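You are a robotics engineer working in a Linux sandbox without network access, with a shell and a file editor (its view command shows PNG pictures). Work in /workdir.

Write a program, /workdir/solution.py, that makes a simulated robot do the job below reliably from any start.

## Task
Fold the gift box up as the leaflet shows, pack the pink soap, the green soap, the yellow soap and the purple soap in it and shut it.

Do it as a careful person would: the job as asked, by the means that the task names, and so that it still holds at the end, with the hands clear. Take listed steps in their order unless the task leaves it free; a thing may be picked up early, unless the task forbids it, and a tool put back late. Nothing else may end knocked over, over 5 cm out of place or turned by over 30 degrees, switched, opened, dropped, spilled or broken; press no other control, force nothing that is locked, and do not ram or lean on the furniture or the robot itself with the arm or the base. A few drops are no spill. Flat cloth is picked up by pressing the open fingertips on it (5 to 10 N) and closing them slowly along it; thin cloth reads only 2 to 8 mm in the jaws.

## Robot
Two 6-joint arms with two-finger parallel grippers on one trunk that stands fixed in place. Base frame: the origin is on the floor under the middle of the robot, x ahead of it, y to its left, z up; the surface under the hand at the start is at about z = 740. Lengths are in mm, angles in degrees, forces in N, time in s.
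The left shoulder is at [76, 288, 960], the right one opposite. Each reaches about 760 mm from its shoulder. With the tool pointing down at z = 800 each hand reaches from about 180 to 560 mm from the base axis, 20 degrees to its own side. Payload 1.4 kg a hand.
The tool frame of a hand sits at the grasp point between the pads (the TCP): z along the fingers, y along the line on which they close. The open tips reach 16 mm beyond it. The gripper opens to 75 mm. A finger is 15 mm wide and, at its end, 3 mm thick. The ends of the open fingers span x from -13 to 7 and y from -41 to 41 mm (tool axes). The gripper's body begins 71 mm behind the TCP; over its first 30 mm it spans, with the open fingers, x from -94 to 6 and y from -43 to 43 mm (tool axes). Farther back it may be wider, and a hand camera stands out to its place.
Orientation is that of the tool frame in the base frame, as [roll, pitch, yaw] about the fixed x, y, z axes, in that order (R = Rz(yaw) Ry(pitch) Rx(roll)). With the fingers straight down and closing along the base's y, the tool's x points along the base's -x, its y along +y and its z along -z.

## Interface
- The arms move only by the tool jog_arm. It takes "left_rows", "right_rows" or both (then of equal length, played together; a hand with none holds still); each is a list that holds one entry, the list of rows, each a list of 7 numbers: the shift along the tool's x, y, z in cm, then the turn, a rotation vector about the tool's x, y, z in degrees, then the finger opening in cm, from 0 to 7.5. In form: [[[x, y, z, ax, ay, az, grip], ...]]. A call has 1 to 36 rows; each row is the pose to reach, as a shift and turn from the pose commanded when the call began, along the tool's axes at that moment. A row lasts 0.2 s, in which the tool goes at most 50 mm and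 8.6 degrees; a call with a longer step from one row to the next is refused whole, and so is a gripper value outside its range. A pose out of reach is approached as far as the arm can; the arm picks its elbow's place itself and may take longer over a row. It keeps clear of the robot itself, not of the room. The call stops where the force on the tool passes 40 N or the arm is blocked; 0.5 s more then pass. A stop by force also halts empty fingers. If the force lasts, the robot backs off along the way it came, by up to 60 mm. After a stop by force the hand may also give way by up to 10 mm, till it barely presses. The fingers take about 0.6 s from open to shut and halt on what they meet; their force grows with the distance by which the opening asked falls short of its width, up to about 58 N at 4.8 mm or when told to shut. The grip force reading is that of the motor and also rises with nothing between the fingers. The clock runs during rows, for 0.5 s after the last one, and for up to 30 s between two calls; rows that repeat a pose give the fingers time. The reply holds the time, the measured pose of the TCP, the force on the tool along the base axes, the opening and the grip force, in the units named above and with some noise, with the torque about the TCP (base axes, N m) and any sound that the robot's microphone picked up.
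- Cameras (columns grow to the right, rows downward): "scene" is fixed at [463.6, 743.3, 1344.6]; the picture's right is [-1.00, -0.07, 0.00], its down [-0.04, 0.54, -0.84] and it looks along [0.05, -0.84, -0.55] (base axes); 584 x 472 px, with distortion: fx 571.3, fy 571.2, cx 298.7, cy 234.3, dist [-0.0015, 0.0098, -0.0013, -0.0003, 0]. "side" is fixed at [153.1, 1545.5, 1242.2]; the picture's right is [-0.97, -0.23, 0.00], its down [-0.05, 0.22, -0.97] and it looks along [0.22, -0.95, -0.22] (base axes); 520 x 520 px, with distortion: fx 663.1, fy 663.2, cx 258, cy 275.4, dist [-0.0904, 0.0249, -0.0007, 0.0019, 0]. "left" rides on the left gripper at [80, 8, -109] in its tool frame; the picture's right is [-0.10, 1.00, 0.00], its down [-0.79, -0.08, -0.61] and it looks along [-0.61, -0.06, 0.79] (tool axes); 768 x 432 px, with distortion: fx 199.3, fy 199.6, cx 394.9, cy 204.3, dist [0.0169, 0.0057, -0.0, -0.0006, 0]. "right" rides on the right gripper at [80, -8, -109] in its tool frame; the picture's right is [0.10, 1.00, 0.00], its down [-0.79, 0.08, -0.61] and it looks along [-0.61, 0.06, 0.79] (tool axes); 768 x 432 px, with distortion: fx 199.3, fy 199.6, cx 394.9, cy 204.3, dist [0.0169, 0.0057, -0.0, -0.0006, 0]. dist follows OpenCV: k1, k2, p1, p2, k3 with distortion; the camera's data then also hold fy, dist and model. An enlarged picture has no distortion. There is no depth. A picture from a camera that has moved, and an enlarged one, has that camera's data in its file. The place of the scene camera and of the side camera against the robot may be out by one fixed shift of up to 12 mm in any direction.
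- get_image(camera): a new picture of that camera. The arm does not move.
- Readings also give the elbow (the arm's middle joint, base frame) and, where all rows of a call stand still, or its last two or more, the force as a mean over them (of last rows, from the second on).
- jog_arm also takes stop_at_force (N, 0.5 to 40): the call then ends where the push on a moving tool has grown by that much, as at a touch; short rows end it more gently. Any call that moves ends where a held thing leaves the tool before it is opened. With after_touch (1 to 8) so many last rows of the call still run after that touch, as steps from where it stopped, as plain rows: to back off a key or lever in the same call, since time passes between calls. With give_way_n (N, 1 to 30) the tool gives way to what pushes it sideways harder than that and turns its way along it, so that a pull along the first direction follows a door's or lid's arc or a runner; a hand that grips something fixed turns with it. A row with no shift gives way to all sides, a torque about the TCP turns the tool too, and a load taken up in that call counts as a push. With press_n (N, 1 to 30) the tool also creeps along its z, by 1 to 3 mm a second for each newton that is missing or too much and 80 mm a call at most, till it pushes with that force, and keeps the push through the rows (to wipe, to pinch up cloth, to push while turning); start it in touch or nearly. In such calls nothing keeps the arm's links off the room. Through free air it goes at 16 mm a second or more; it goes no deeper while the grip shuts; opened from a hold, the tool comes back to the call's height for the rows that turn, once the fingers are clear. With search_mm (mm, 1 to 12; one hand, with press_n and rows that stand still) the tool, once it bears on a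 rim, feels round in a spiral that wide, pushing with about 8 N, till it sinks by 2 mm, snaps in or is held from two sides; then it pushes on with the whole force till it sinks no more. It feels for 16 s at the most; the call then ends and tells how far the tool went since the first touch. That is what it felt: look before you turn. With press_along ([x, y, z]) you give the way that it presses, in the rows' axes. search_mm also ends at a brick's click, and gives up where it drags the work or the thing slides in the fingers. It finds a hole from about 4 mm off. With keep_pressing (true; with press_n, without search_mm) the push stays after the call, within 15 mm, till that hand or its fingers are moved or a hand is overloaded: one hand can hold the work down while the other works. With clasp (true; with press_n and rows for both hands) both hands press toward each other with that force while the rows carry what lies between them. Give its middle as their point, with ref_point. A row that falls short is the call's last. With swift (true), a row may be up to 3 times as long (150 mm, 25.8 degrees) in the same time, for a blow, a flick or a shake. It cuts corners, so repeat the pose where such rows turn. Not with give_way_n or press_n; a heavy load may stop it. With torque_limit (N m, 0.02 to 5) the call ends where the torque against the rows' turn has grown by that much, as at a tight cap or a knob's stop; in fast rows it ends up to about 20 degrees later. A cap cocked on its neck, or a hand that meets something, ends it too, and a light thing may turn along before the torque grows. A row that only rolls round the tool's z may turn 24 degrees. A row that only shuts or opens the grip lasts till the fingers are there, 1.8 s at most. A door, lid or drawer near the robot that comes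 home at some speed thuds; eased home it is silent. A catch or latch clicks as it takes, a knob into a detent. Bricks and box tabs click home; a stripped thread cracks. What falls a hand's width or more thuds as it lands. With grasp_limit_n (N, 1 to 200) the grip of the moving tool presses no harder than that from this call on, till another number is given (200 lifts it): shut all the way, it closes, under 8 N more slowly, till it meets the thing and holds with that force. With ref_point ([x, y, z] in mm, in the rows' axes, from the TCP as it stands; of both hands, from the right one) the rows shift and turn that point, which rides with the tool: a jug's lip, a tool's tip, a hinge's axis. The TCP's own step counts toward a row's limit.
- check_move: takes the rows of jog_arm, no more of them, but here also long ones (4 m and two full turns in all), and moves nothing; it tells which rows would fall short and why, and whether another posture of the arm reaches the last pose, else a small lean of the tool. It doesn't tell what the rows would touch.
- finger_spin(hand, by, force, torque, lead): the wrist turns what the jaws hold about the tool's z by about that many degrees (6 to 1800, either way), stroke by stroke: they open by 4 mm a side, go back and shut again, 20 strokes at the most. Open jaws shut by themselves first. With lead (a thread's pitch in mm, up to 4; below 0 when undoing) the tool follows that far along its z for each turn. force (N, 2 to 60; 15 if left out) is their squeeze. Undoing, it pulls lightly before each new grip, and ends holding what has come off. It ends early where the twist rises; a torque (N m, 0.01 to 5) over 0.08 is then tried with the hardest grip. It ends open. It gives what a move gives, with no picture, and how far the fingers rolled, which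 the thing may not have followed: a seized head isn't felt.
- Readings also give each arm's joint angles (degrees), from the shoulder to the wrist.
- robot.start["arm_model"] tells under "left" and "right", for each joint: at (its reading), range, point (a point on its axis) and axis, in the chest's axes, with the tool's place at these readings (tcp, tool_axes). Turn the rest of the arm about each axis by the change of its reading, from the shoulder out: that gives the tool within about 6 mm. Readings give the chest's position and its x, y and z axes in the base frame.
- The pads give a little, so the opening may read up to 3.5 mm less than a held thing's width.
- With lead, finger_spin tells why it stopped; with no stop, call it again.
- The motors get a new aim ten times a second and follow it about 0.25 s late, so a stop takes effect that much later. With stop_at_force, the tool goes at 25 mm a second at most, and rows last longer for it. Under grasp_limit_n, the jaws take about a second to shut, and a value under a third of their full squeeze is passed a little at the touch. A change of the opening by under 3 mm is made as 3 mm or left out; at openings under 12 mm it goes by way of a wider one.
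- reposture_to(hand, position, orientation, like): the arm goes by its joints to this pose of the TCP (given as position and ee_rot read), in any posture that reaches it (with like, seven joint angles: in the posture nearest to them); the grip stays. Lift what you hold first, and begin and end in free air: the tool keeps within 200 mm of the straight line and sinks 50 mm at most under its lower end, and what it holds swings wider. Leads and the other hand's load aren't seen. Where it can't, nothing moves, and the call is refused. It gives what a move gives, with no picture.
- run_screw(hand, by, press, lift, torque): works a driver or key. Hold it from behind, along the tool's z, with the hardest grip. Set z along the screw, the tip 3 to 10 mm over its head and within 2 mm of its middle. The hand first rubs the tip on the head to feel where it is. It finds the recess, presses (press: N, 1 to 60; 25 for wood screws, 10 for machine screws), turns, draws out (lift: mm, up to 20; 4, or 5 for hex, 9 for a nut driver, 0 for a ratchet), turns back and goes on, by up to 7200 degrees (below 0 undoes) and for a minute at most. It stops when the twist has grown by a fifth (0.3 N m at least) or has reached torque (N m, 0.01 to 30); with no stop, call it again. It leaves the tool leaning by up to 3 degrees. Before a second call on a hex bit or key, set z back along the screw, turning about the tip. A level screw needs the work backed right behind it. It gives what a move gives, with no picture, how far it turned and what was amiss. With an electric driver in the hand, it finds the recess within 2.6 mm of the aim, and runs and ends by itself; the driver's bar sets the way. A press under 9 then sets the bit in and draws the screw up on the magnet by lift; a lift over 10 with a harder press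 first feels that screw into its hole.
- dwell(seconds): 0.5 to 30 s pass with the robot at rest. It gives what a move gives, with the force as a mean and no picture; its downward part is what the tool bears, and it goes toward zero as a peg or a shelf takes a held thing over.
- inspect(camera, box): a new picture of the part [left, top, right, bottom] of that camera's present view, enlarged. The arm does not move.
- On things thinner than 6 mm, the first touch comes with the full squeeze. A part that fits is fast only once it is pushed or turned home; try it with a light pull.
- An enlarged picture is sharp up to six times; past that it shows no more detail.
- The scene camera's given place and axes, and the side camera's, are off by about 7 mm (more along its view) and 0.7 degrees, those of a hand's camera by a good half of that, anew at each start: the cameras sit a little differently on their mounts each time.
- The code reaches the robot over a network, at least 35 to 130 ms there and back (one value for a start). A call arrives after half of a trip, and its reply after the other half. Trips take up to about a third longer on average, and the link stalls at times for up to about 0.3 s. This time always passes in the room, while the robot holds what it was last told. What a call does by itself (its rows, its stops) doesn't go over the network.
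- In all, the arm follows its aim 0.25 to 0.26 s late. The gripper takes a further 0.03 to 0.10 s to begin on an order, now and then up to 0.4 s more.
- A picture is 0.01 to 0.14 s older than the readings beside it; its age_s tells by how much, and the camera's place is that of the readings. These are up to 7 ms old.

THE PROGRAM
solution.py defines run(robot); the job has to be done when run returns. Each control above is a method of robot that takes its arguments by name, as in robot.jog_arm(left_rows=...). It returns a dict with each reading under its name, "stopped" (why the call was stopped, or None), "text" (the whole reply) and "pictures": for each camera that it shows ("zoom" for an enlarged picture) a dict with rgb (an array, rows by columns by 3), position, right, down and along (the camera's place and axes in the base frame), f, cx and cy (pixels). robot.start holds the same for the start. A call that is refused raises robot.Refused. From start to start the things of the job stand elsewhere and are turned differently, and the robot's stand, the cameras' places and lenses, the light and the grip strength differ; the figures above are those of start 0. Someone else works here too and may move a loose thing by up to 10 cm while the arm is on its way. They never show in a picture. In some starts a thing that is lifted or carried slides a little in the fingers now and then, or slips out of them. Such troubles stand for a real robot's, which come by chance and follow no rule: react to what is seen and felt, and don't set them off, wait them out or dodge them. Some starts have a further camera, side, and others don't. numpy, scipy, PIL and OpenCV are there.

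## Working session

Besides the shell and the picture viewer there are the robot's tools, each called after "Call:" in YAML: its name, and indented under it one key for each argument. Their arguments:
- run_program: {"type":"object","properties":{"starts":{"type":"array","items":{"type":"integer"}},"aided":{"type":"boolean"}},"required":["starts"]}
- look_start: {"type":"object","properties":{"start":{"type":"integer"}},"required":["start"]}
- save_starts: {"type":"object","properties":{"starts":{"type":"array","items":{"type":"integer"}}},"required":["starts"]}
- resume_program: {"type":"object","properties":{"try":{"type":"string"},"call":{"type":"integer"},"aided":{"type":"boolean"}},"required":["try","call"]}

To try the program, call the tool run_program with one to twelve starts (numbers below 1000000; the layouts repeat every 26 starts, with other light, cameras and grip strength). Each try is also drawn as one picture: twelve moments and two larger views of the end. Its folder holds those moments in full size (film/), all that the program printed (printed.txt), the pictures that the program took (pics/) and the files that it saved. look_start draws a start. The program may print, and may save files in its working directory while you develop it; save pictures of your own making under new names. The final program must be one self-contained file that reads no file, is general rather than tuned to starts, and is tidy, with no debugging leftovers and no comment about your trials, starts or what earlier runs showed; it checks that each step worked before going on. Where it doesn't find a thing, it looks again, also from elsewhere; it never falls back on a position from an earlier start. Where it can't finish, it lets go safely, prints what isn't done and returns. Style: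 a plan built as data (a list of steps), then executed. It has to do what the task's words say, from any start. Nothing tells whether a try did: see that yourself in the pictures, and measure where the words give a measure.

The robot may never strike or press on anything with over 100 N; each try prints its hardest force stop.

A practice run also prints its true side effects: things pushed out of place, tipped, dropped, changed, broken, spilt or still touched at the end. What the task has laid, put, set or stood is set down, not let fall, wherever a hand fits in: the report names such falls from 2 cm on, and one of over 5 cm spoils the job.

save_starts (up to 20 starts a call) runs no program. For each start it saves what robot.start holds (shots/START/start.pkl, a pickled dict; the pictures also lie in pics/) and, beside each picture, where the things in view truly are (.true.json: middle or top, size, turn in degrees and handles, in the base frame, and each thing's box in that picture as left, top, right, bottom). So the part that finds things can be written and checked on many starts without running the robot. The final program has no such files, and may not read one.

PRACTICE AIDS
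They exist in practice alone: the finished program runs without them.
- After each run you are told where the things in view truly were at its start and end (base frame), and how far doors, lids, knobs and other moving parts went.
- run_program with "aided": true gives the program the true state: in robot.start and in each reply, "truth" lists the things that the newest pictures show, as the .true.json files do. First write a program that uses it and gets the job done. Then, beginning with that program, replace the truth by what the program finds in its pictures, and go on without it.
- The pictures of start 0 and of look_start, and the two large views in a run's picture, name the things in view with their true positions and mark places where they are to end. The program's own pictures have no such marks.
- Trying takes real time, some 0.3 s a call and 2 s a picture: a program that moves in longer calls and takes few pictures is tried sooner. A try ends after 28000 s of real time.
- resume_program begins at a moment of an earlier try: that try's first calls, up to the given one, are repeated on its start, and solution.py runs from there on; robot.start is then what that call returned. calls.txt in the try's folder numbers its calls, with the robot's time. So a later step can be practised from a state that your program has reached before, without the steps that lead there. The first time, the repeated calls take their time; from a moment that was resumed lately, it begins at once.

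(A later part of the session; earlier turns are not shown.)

```bash
cd /workdir && for s in 26 35 48 31; do echo "--- $s"; W=175 ./lg 065 $s '== roll' 13; done
```

```text
--- 26
 678 == roll the front wall over the ears [373.9 24.5 -11.8] real 1180
 685 way right [25, 90, 10] cost 2.2 rating [9.4]
 689 way left ['left side', 22, -30, True] cost 0.0 rating [12.]
 695 look 134 871 0.86 [] [374.9 24.1 -11.8] err [ 7.9 -1.9 -0.8] inner:1
 716 90 r lag [-3 -5 3] F [-4 -3 -5] g 60.4 tip [28 -47 36] z [-9 24 -51] s-=86 s+=88 front=88 fe-=93 fe+=100 top=72 inner=29 tilt 1
 719 TEXT stopped in row 10 (right hand): the held thing left the tool; the commanded pose is now the measured one
 719 SETBACK the arm stopped (stopped in row 10 (right hand): the held thing left the tool; the commanded pose is now the measured one)
 738 look 137 1349 0.88 [59] [403. -0.3 -11.4] front=50 top=46 inner=47 err [ 8. -2.3 -0.4] top:36
 738 == roll the front wall over the ears [403. -0.3 -11.4] real 1279
 738 way right [0, 90, -10] cost 1.0 rating [7.8]
 745 way left ['left side', 22, -30, True] cost 0.0 rating [9.5]
 750 look 140 854 0.91 [] [403.1 -0.3 -11.4] err [ 8.1 -2.3 -0.4] inner:57
 769 90 r lag [0 3 3] F [-0 6 3] g 74.9 tip [-0 -31 51] z [10 23 -51] s-=89 s+=78 front=90 fe-=90 fe+=103 top=31 inner=53 tilt 1
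--- 35
 697 == roll the front wall over the ears [396.7 -7.4 -21.4] real 1226
 704 way right [25, 90, 10] cost 2.2 rating [9.9]
 708 way left ['left side', 22, -30, True] cost 0.0 rating [12.]
 713 look 140 935 0.86 [] [397.4 -7.6 -21.4] err [ 2.4 -3.6 -0.4] 
 732 90 r lag [-4 -4 -1] F [0 -2 -5] g 60.5 tip [30 -48 40] z [-9 25 -51] s-=85 fe-=95 front=89 inner=25 top=68 s+=86 fe+=102 
 738 shut 90.5 59.0 120.4 tab -55.2 2.9 r lag [-2 3 -4] F [-2 -3 1] g 8.1 tip [27 -61 28] z [-9 -0 -57] tilt 2
 741 rocked 6 90.5 65.5 114.3 tab -55.2 2.3 r lag [-0 -1 3] F [1 -0 -23] g 9.6 tip [25 -58 25] z [-10 -5 -56] 
 742 rocked 9 90.6 69.5 110.5 tab -55.2 1.8 r lag [-1 -2 4] F [2 0 -24] g 11.2 tip [26 -58 24] z [-10 -8 -56] 
 743 rocked 12 90.6 72.6 107.6 tab -55.3 1.5 r lag [-0 -1 4] F [1 1 -24] g 12.4 tip [25 -59 24] z [-10 -11 -55] 
 745 rocked 15 90.6 75.5 104.8 tab -55.3 1.1 r lag [1 -2 4] F [3 4 -24] g 13.9 tip [24 -59 24] z [-10 -14 -55] 
 746 rocked 18 90.6 77.4 103.1 tab -55.4 0.9 r lag [1 -1 4] F [-1 -1 -24] g 15.5 tip [24 -60 24] z [-10 -17 -54] 
 749 opened 89.7 72.7 106.1 tab -54.1 1.6 r lag [2 1 0] F [4 7 -1] g 26.4 tip [23 -62 28] z [-10 -18 -54] tilt 2
 768 look 143 1319 0.84 [44] [432.5 5.5 -16.5] front=52 top=42 inner=66 err [ 2.5 -4.5 -0.5] 
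--- 48
 653 == roll the front wall over the ears [ 430.2 167.1 -479.8] real 1172
 660 way left [-25, 270, 30] cost 4.2 rating [8.1]
 663 way right ['right side', 22, 0, False] cost 3.0 rating [8.1]
 669 look 128 724 0.90 [] [ 428.8 167. -479.8] err [-8.2 1. 0.2] inner:1
 684 90 l lag [5 -6 3] F [1 -0 -7] g 60.1 tip [-30 -46 36] z [28 22 -45] inner=28 top=73 front=90 s+=88 fe+=91 fe-=101 s-=88 
 690 shut 90.5 60.7 118.8 tab -55.2 2.8 l lag [0 -2 -13] F [3 -2 -3] g 8.2 tip [-25 -56 37] z [30 1 -49] 
 693 rocked 6 90.5 68.6 111.3 tab -55.2 1.9 l lag [-2 -1 -1] F [0 2 -26] g 9.6 tip [-23 -59 29] z [30 -5 -49] 
 694 rocked 9 90.5 72.1 108.1 tab -55.3 1.5 l lag [-2 -1 -1] F [-3 6 -26] g 10.2 tip [-23 -59 29] z [30 -7 -49] 
 696 rocked 12 90.5 72.8 107.4 tab -55.3 1.5 l lag [-1 -1 -1] F [-3 7 -28] g 10.9 tip [-24 -59 29] z [29 -10 -49] 
 697 rocked 15 90.5 72.8 107.4 tab -55.3 1.5 l lag [1 -3 -2] F [-5 8 -28] g 11.6 tip [-26 -58 30] z [28 -12 -48] 
 698 rocked 18 90.5 72.5 107.7 tab -55.3 1.5 l lag [3 -4 -2] F [-5 9 -29] g 11.9 tip [-28 -57 30] z [27 -14 -48] 
 701 opened 87.1 59.0 87.5 tab -28.7 13.0 l lag [-1 -8 -5] F [-1 2 -2] g 26.1 tip [-24 -54 33] z [29 -14 -47] 
 717 look 131 795 0.83 [64] [ 434.3 170.6 -481. ] front=51 top=45 inner=63 err [-6.7 0.6 0. ] fe-:82
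--- 31
 658 == roll the front wall over the ears [374.2 28.3 -18.6] real 1174
 664 way right [25, 90, 10] cost 2.2 rating [8.2]
 668 way left ['left side', 22, -30, True] cost 0.0 rating [12.]
 674 look 134 695 0.90 [] [373.3 27.9 -18.6] err [-0.7 -4.1 -0.6] 
 691 90 r lag [-2 -5 1] F [4 2 -5] g 60.5 tip [27 -47 38] z [-9 24 -51] fe-=95 s-=85 top=67 front=89 inner=27 fe+=103 s+=86 
 694 TEXT stopped in row 10 (right hand): the held thing left the tool; the commanded pose is now the measured one
 694 SETBACK the arm stopped (stopped in row 10 (right hand): the held thing left the tool; the commanded pose is now the measured one)
 712 look 137 896 0.85 [6] [401.3 7.9 -17.3] front=49 top=52 inner=43 err [-0.7 -3.1 -0.3] 
 712 == roll the front wall over the ears [401.3 7.9 -17.3] real 1266
 712 way right [0, 90, -10] cost 1.0 rating [5.]
 719 way left ['left side', 22, -30, True] cost 0.0 rating [12.]
 726 look 140 777 0.87 [] [400.3 7.5 -17.3] err [-1.7 -3.5 -0.3] top:32 inner:61
 742 90 r lag [3 1 -1] F [2 8 -2] g 75.0 tip [-3 -29 55] z [9 24 -51] fe-=90 s-=92 top=28 front=90 inner=56 fe+=103 s+=78 
```

```bash
cd /workdir && for s in 42 39 43; do echo "--- $s"; W=175 ./lg 065 $s '== roll' 15; done; cat tmp/rl.py
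```

```text
--- 42
 714 == roll the front wall over the ears [393. 65.1 -34.8] real 1227
 721 way right [25, 270, -20] cost 3.2 rating [4.3]
 726 way left ['left side', 22, -30, True] cost 0.0 rating [12.]
 732 look 146 678 0.86 [] [390.9 64.5 -34.8] err [-2.1 -0.5 0.2] 
 750 90 r lag [-2 -8 -2] F [-0 -1 -5] g 59.8 tip [27 -44 41] z [-19 24 -48] inner=14 top=77 front=90 fe-=90 fe+=108 s-=88 s+=87 
 756 shut 90.3 64.0 115.8 tab -55.3 2.4 r lag [-2 0 -2] F [-1 -4 2] g 8.2 tip [27 -59 26] z [-19 -0 -54] tilt 1
 759 rocked 6 90.5 72.2 107.9 tab -55.2 1.5 r lag [-1 -1 2] F [-1 1 -22] g 10.2 tip [26 -58 26] z [-19 -6 -54] 
 760 rocked 9 90.6 76.9 103.5 tab -55.3 1.0 r lag [-0 -1 2] F [0 2 -23] g 11.6 tip [25 -59 26] z [-19 -9 -53] 
 762 TEXT heard: click, click
 762 rocked 12 90.6 81.6 99.0 tab -55.4 0.4 r lag [-1 0 3] F [-0 2 -26] g 13.3 tip [26 -61 25] z [-19 -12 -53] 
 765 opened 89.5 79.8 99.2 tab -54.0 0.8 r lag [2 1 3] F [0 0 -1] g 25.5 tip [23 -62 25] z [-19 -12 -53] tilt 1
 783 look 149 1243 0.84 [28] [399. 57.7 -34. ] front=89 top=84 inner=96 err [-0. 0.7 0. ] 
 783 == click the tabs into their slots [399. 57.7 -34. ] real 1339
 783 way left [] cost 0.0 rating [12.]
 789 look 152 950 0.80 [] [398.8 58.4 -33.9] err [-0.2 1.4 0.1] top:80 inner:99 fe+:90 fe-:90
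--- 39
 670 == roll the front wall over the ears [409.6 101.5 220.4] real 1184
 676 way left [-25, 270, 20] cost 3.2 rating [10.9]
 680 way right ['right side', 22, -30, False] cost 0.0 rating [8.3]
 686 look 134 634 0.88 [] [409.8 100.9 220.4] err [-2.2 -3.1 -0.6] 
 704 90 l lag [7 -6 5] F [-3 2 -5] g 60.0 tip [-32 -47 35] z [18 23 -49] s-=91 fe-=100 inner=13 top=91 front=84 s+=90 fe+=89 
 709 shut 90.0 68.5 111.5 tab -55.3 2.0 l lag [3 -0 -5] F [1 -2 1] g 8.6 tip [-28 -58 29] z [19 0 -54] tilt 1
 712 rocked 6 90.5 77.3 103.1 tab -55.3 0.9 l lag [-1 -1 -1] F [-2 1 -26] g 10.0 tip [-24 -58 29] z [20 -6 -54] 
 713 TEXT heard: click, click
 713 rocked 9 90.6 81.9 98.6 tab -55.3 0.4 l lag [-2 -1 -1] F [-3 2 -26] g 11.2 tip [-23 -59 29] z [20 -9 -53] 
 717 opened 89.5 80.9 98.1 tab -54.0 0.6 l lag [1 -3 -2] F [-0 -0 1] g 26.4 tip [-26 -57 30] z [19 -9 -53] tilt 1
 735 look 137 1029 0.76 [18] [412.9 107.5 219.8] front=90 top=82 inner=99 err [-1.1 -3.5 -1.2] 
 735 == click the tabs into their slots [412.9 107.5 219.8] real 1291
 735 way left [] cost 0.0 rating [12.]
 740 look 140 993 0.77 [] [413. 107.3 219.8] err [-1. -3.7 -1.2] top:81 inner:98 fe+:90 fe-:90
 747 pressed 90.5 92.1 87.0 tab -54.0 -0.8 l lag [-1 2 -0] F [0 -1 -28] g 0.0 tip [1 -59 52] z [0 -5 -57] 
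--- 43
 685 == roll the front wall over the ears [ 366.9 242.5 -133.5] real 1209
 690 way left [-25, 270, 30] cost 4.2 rating [5.3]
 693 way right ['right side', 22, -15, True] cost 1.5 rating [4.5]
 699 look 140 737 0.89 [] [ 366.6 242.8 -133.3] err [-1.4 2.8 0.7] 
 716 90 l lag [4 -4 2] F [-2 -1 -6] g 60.2 tip [-29 -48 37] z [28 22 -45] s+=88 s-=88 front=89 fe+=90 fe-=99 top=79 inner=21 
 721 shut 90.1 67.2 112.7 tab -55.2 2.1 l lag [1 -2 -14] F [3 -0 -3] g 8.6 tip [-26 -57 38] z [29 1 -49] 
 724 rocked 6 90.5 74.9 105.4 tab -55.3 1.2 l lag [-4 1 -4] F [2 -0 -26] g 9.7 tip [-21 -60 32] z [29 -5 -49] 
 725 rocked 9 90.5 78.9 101.5 tab -55.3 0.8 l lag [-4 1 -4] F [-2 2 -26] g 10.3 tip [-21 -61 32] z [30 -8 -49] 
 726 TEXT heard: click, click
 726 rocked 12 90.5 80.2 100.3 tab -55.3 0.6 l lag [-4 0 -4] F [-7 5 -27] g 10.6 tip [-21 -61 32] z [29 -9 -48] 
 729 opened 89.5 78.4 100.6 tab -54.1 0.9 l lag [-2 2 -2] F [-4 3 -2] g 25.6 tip [-23 -63 30] z [29 -11 -48] 
 747 look 143 1146 0.86 [35] [ 368. 243. -134.2] front=89 top=83 inner=99 err [-1. 2. -0.2] top:78 fe+:90 fe-:90
 747 == click the tabs into their slots [ 368. 243. -134.2] real 1315
 747 way left [] cost 0.0 rating [12.]
 752 look 146 947 0.82 [] [ 368. 243.5 -134.2] err [-1. 2.5 -0.2] fe+:90 fe-:90
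"""rl.py run start t0 t1 : roll state in detail"""
exec(open('/workdir/tmp/pre2.py').read())
d=glob.glob(f'/workdir/runs/{sys.argv[1]}_start{sys.argv[2]}')[0];t0,t1=map(float,sys.argv[3:5]);P=None
cal=[l for l in open(d+'/log.txt') if ' err [' in l and float(l.split()[0])<t0+1] or [l for l in open(d+'/log.txt') if ' err [' in l][:1];off=np.array(cal[-1].split('err [')[1].split(']')[0].split(),float) if cal else ZERO
for h in hist(d):
    r=h['r']
    if not r.get('truth'): continue
    b=truebox(r['truth']);P=b.pose if b.pose is not None else P
    if t0<=r['clock']<=t1 and 'inner wall' in b.angles:
        A=b.angles;R,o=panel_frame(A,'inner wall');tab=o+R@vec(0,-166.5,0);O,B=placement(P+off);s=''
        for c in sys.argv[5]:
            a=h['arms'][c=='r'];n=('left','right')[c=='r'];x=a['actual'];tip=x['point']+x['axes']@(TIP-x['at']);f=lambda v:'[%.0f %.0f %.0f]'%tuple(B.T@v)
            s+=f" {c} tip{f(tip-O)} z{f(x['axes'][:,2]*57)} F{f(-np.array(r[n+'_ft_force']))} g{r[n+'_finger_gap']:.1f} f{r[n+'_finger_force']:.0f}"
        print('%.1f'%r['clock'],'%.1f %.1f %.1f'%(A['front wall'],A['wall top'],A['inner wall']),'tab y %.1f z %.1f'%tuple(tab[1:]),s,'CLICK' if 'click' in r['text'] else '')
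```

```bash
cd /workdir && python3 tmp/rl.py 065 35 731 757 r | cut -c1-130; echo; python3 tmp/rl.py 065 26 715 724 r | cut -c1-130;  python3 tmp/rl.py 065 26 762 790 r | cut -c1-130; grep -n "pressed\|click\|shut [0-9]" runs/065_start{42,43,27}/log.txt | cut -c6-150
```

```text
732.0 88.6 68.4 24.9 tab y -6.5 z 50.5  r tip[11 -46 40] z[-8 25 -51] F[-0 -2 -5] g60.5 f2 
734.6 88.4 60.8 95.5 tab y -35.7 z 7.8  r tip[7 -53 24] z[-9 5 -56] F[3 7 -1] g22.0 f5 
736.4 90.6 60.6 99.0 tab y -38.2 z 5.7  r tip[7 -54 26] z[-9 -7 -56] F[1 3 -1] g22.6 f3 
737.8 90.5 59.0 120.4 tab y -55.2 z 2.9  r tip[8 -59 28] z[-9 -0 -56] F[-2 -3 1] g8.1 f51 
739.2 90.5 58.9 120.5 tab y -55.2 z 3.0  r tip[9 -60 26] z[-9 0 -56] F[-1 -3 -24] g8.1 f52 
740.9 90.5 65.5 114.3 tab y -55.2 z 2.3  r tip[8 -59 25] z[-10 -5 -56] F[1 -0 -23] g9.6 f53 
742.1 90.6 69.5 110.5 tab y -55.2 z 1.8  r tip[8 -59 25] z[-10 -8 -56] F[2 -0 -24] g11.2 f53 
743.4 90.6 72.6 107.6 tab y -55.3 z 1.5  r tip[8 -60 25] z[-10 -11 -55] F[1 1 -24] g12.4 f53 
744.6 90.6 75.5 104.8 tab y -55.3 z 1.1  r tip[7 -60 24] z[-10 -14 -54] F[3 4 -24] g13.9 f53 
746.0 90.6 77.4 103.1 tab y -55.4 z 0.9  r tip[6 -61 24] z[-10 -17 -54] F[-1 -1 -24] g15.5 f53 
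747.5 90.6 75.8 104.5 tab y -55.3 z 1.1  r tip[11 -58 24] z[-9 -16 -54] F[-6 -6 -1] g15.2 f53 
749.1 89.7 72.7 106.1 tab y -54.1 z 1.6  r tip[8 -61 28] z[-10 -18 -53] F[4 7 -1] g26.4 f0 
750.1 89.7 72.7 106.1 tab y -54.1 z 1.6  r tip[5 -63 25] z[-9 -18 -53] F[-6 -8 1] g26.4 f0 
751.0 89.7 72.7 106.1 tab y -54.1 z 1.6  r tip[3 -65 22] z[-10 -18 -53] F[-2 -3 1] g30.4 f0 
752.5 90.1 69.3 109.3 tab y -54.0 z 1.9  r tip[32 -52 27] z[-4 -12 -56] F[6 9 -4] g30.7 f2 
754.0 90.5 68.8 109.8 tab y -54.0 z 1.9  r tip[31 -51 27] z[-4 -11 -56] F[1 4 -2] g30.7 f1 
755.2 88.3 56.8 95.8 tab y -33.1 z 9.7  r tip[30 -54 27] z[-5 -10 -56] F[1 3 -2] g29.8 f1 
756.5 88.3 56.8 95.6 tab y -33.0 z 9.8  r tip[31 -54 27] z[-4 -10 -56] F[2 3 -1] g29.8 f1 

715.5 88.0 72.0 29.1 tab y -7.5 z 43.9  r tip[13 -43 36] z[-9 24 -51] F[-4 -3 -5] g60.4 f2 
718.8 88.5 66.7 94.0 tab y -38.9 z 5.6  r tip[11 -53 24] z[-10 4 -56] F[-1 -1 1] g20.5 f3 
720.4 89.0 65.3 102.3 tab y -44.7 z 3.8  r tip[9 -52 28] z[-10 5 -56] F[-1 1 -4] g20.9 f4 
721.4 88.9 64.9 101.2 tab y -43.5 z 4.2  r tip[9 -52 27] z[-10 4 -56] F[-1 1 -1] g20.5 f2 
722.6 88.9 64.9 101.2 tab y -43.5 z 4.2  r tip[9 -52 27] z[-10 4 -56] F[-0 1 -1] g20.5 f2 
723.4 88.9 64.9 101.2 tab y -43.5 z 4.2  r tip[9 -52 26] z[-10 4 -56] F[2 1 0] g20.5 f2 
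762.6 49.7 35.6 56.7 tab y -53.9 z 75.6  r tip[-21 -100 100] z[14 35 -43] F[-1 0 1] g74.9 f0 
763.6 49.7 35.6 56.7 tab y -53.9 z 75.6  r tip[-10 -96 100] z[11 36 -43] F[1 -0 -0] g74.9 f0 
765.0 49.7 35.6 56.7 tab y -53.9 z 75.6  r tip[-10 -95 100] z[11 36 -43] F[0 -0 0] g74.9 f0 
769.1 90.5 31.0 52.6 tab y -7.9 z 60.4  r tip[-9 -30 51] z[11 23 -51] F[-0 6 3] g74.9 f0 
772.5 61.4 24.1 84.5 tab y -35.9 z 59.1  r tip[-15 -60 17] z[9 3 -56] F[-1 2 1] g44.5 f22 
773.7 73.3 23.3 84.5 tab y -24.6 z 53.3  r tip[-14 -58 17] z[9 -9 -56] F[4 6 1] g44.5 f21 
775.2 66.1 19.8 88.2 tab y -31.8 z 57.3  r tip[-14 -61 18] z[9 -1 -56] F[0 -1 3] g44.1 f55 
776.8 73.5 19.6 88.3 tab y -24.9 z 53.1  r tip[-16 -59 17] z[9 -9 -56] F[5 6 1] g44.1 f55 
778.2 66.2 19.5 88.4 tab y -31.8 z 57.3  r tip[-14 -61 18] z[9 -1 -56] F[-1 -1 4] g44.1 f54 
779.8 73.4 19.4 88.5 tab y -25.0 z 53.2  r tip[-15 -58 17] z[9 -9 -56] F[2 4 0] g44.1 f55 
781.2 66.1 19.5 88.5 tab y -31.9 z 57.3  r tip[-14 -61 19] z[9 -1 -56] F[-0 -1 2] g44.1 f55 
782.7 65.1 19.2 88.4 tab y -32.9 z 58.1  r tip[-14 -61 21] z[9 -1 -56] F[-0 -0 2] g44.1 f54 
783.9 64.9 19.2 88.4 tab y -33.1 z 58.2  r tip[-14 -61 21] z[9 -1 -56] F[-1 -0 1] g44.1 f55 
785.1 64.8 19.2 88.5 tab y -33.2 z 58.2  r tip[-14 -60 21] z[9 -1 -56] F[-1 -1 1] g44.1 f55 
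786.0 65.4 19.3 88.5 tab y -32.6 z 57.8  r tip[-15 -61 20] z[10 -1 -56] F[-3 -4 1] g44.1 f55 
788.0 51.4 27.5 56.9 tab y -57.1 z 80.5  r tip[-15 -65 19] z[9 -1 -56] F[-0 -0 0] g69.2 f0 
789.2 51.4 27.5 56.9 tab y -57.1 z 80.5  r tip[-23 -62 70] z[9 -1 -56] F[-0 -1 1] g69.2 f0 
065_start42/log.txt:158: 756     shut 90.3 64.0 115.8 tab -55.3 2.4 r lag [-2 0 -2] F [-1 -4 2] g 8.2 tip [27 -59 26] z [-19 -0 -54]  tilt 1
065_start42/log.txt:161: 762     TEXT heard: click, click
065_start42/log.txt:165: 783 == click the tabs into their slots [399.   57.7 -34. ] real 1339
065_start42/log.txt:169: 799     pressed 90.3 90.3 88.8 tab -54.0 -0.6 l lag [2 -1 -1] F [2 -1 -28] g 0.0 tip [-2 -56 52] z [-10 0 -56]  
065_start43/log.txt:151: 721     shut 90.1 67.2 112.7 tab -55.2 2.1 l lag [1 -2 -14] F [3 -0 -3] g 8.6 tip [-26 -57 38] z [29 1 -49]  
065_start43/log.txt:154: 726     TEXT heard: click, click
065_start43/log.txt:158: 747 == click the tabs into their slots [ 368.   243.  -134.2] real 1315
065_start43/log.txt:162: 761     pressed 90.5 91.8 87.3 tab -54.0 -0.8 l lag [-2 2 -1] F [-0 -1 -27] g 0.0 tip [2 -59 52] z [0 -5 -57]  
065_start27/log.txt:161: 847     shut 89.9 3.9 -0.8 tab -58.6 106.2 r lag [-0 3 -4] F [-2 -1 -1] g 2.0 tip [-25 -61 28] z [10 -0 -56]  
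065_start27/log.txt:201:1085     shut 89.9 -0.6 -2.2 tab -64.3 106.2 r lag [3 2 -4] F [-0 0 1] g 4.9 tip [-28 -60 28] z [9 -0 -57]  
065_start27/log.txt:226:1234     shut 90.1 67.7 112.2 tab -55.2 2.1 l lag [3 -1 -14] F [3 -1 -2] g 8.4 tip [-28 -57 38] z [28 1 -50]  
065_start27/log.txt:228:1238     TEXT heard: click, click
065_start27/log.txt:232:1259 == click the tabs into their slots [ 361.   244.1 -135.6] real 2148
065_start27/log.txt:236:1270     pressed 90.5 90.0 89.1 tab -54.0 -0.6 l lag [1 1 0] F [-1 1 -25] g 0.0 tip [-1 -58 51] z [-0 -5 -57]  
```

```bash
cd /workdir && python3 tmp/rl.py 065 35 747 760 rl | cut -c1-190; awk '$2>747 && $2<760' runs/065_start35/calls.txt | cut -c1-200
```

```text
747.5 90.6 75.8 104.5 tab y -55.3 z 1.1  r tip[11 -58 24] z[-9 -16 -54] F[-6 -6 -1] g15.2 f53 l tip[-90 20 42] z[4 -30 -48] F[-1 -0 -24] g2.5 f53 
749.1 89.7 72.7 106.1 tab y -54.1 z 1.6  r tip[8 -61 28] z[-10 -18 -53] F[4 7 -1] g26.4 f0 l tip[-91 20 42] z[4 -30 -48] F[1 1 -23] g2.2 f53 
750.1 89.7 72.7 106.1 tab y -54.1 z 1.6  r tip[5 -63 25] z[-9 -18 -53] F[-6 -8 1] g26.4 f0 l tip[-92 20 42] z[4 -30 -48] F[0 -0 -26] g2.2 f54 
751.0 89.7 72.7 106.1 tab y -54.1 z 1.6  r tip[3 -65 22] z[-10 -18 -53] F[-2 -3 1] g30.4 f0 l tip[-92 20 42] z[4 -30 -48] F[2 -1 -26] g2.2 f52 
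752.5 90.1 69.3 109.3 tab y -54.0 z 1.9  r tip[32 -52 27] z[-4 -12 -56] F[6 9 -4] g30.7 f2 l tip[-91 18 42] z[2 -30 -49] F[-1 -3 -23] g2.5 f54 
754.0 90.5 68.8 109.8 tab y -54.0 z 1.9  r tip[31 -51 27] z[-4 -11 -56] F[1 4 -2] g30.7 f1 l tip[-88 19 41] z[2 -29 -49] F[-2 -1 1] g2.2 f53 
755.2 88.3 56.8 95.8 tab y -33.1 z 9.7  r tip[30 -54 27] z[-5 -10 -56] F[1 3 -2] g29.8 f1 l tip[-83 4 43] z[3 -29 -49] F[0 -0 0] g29.8 f0 
756.5 88.3 56.8 95.6 tab y -33.0 z 9.8  r tip[31 -54 27] z[-4 -10 -56] F[2 3 -1] g29.8 f1 l tip[-86 30 86] z[3 -29 -49] F[-1 1 3] g29.8 f0 
456 747.5 s jog_arm
457 749.1 s jog_arm
458 750.1 s jog_arm
459 751.0 s jog_arm
460 752.5 s jog_arm
461 754.0 s jog_arm
462 755.2 s jog_arm
463 756.5 s jog_arm
```

```bash
cd /workdir; wc -l src/*.py
```

```text
   137 src/a_geometry.py
   318 src/b_arms.py
   148 src/c_box.py
   287 src/d_vision.py
    44 src/e_soaps.py
    55 src/e_table.py
   310 src/f_work.py
   203 src/g_planner.py
   648 src/h_folding.py
   105 src/i_packing.py
    99 src/z_plan.py
  2354 total
```

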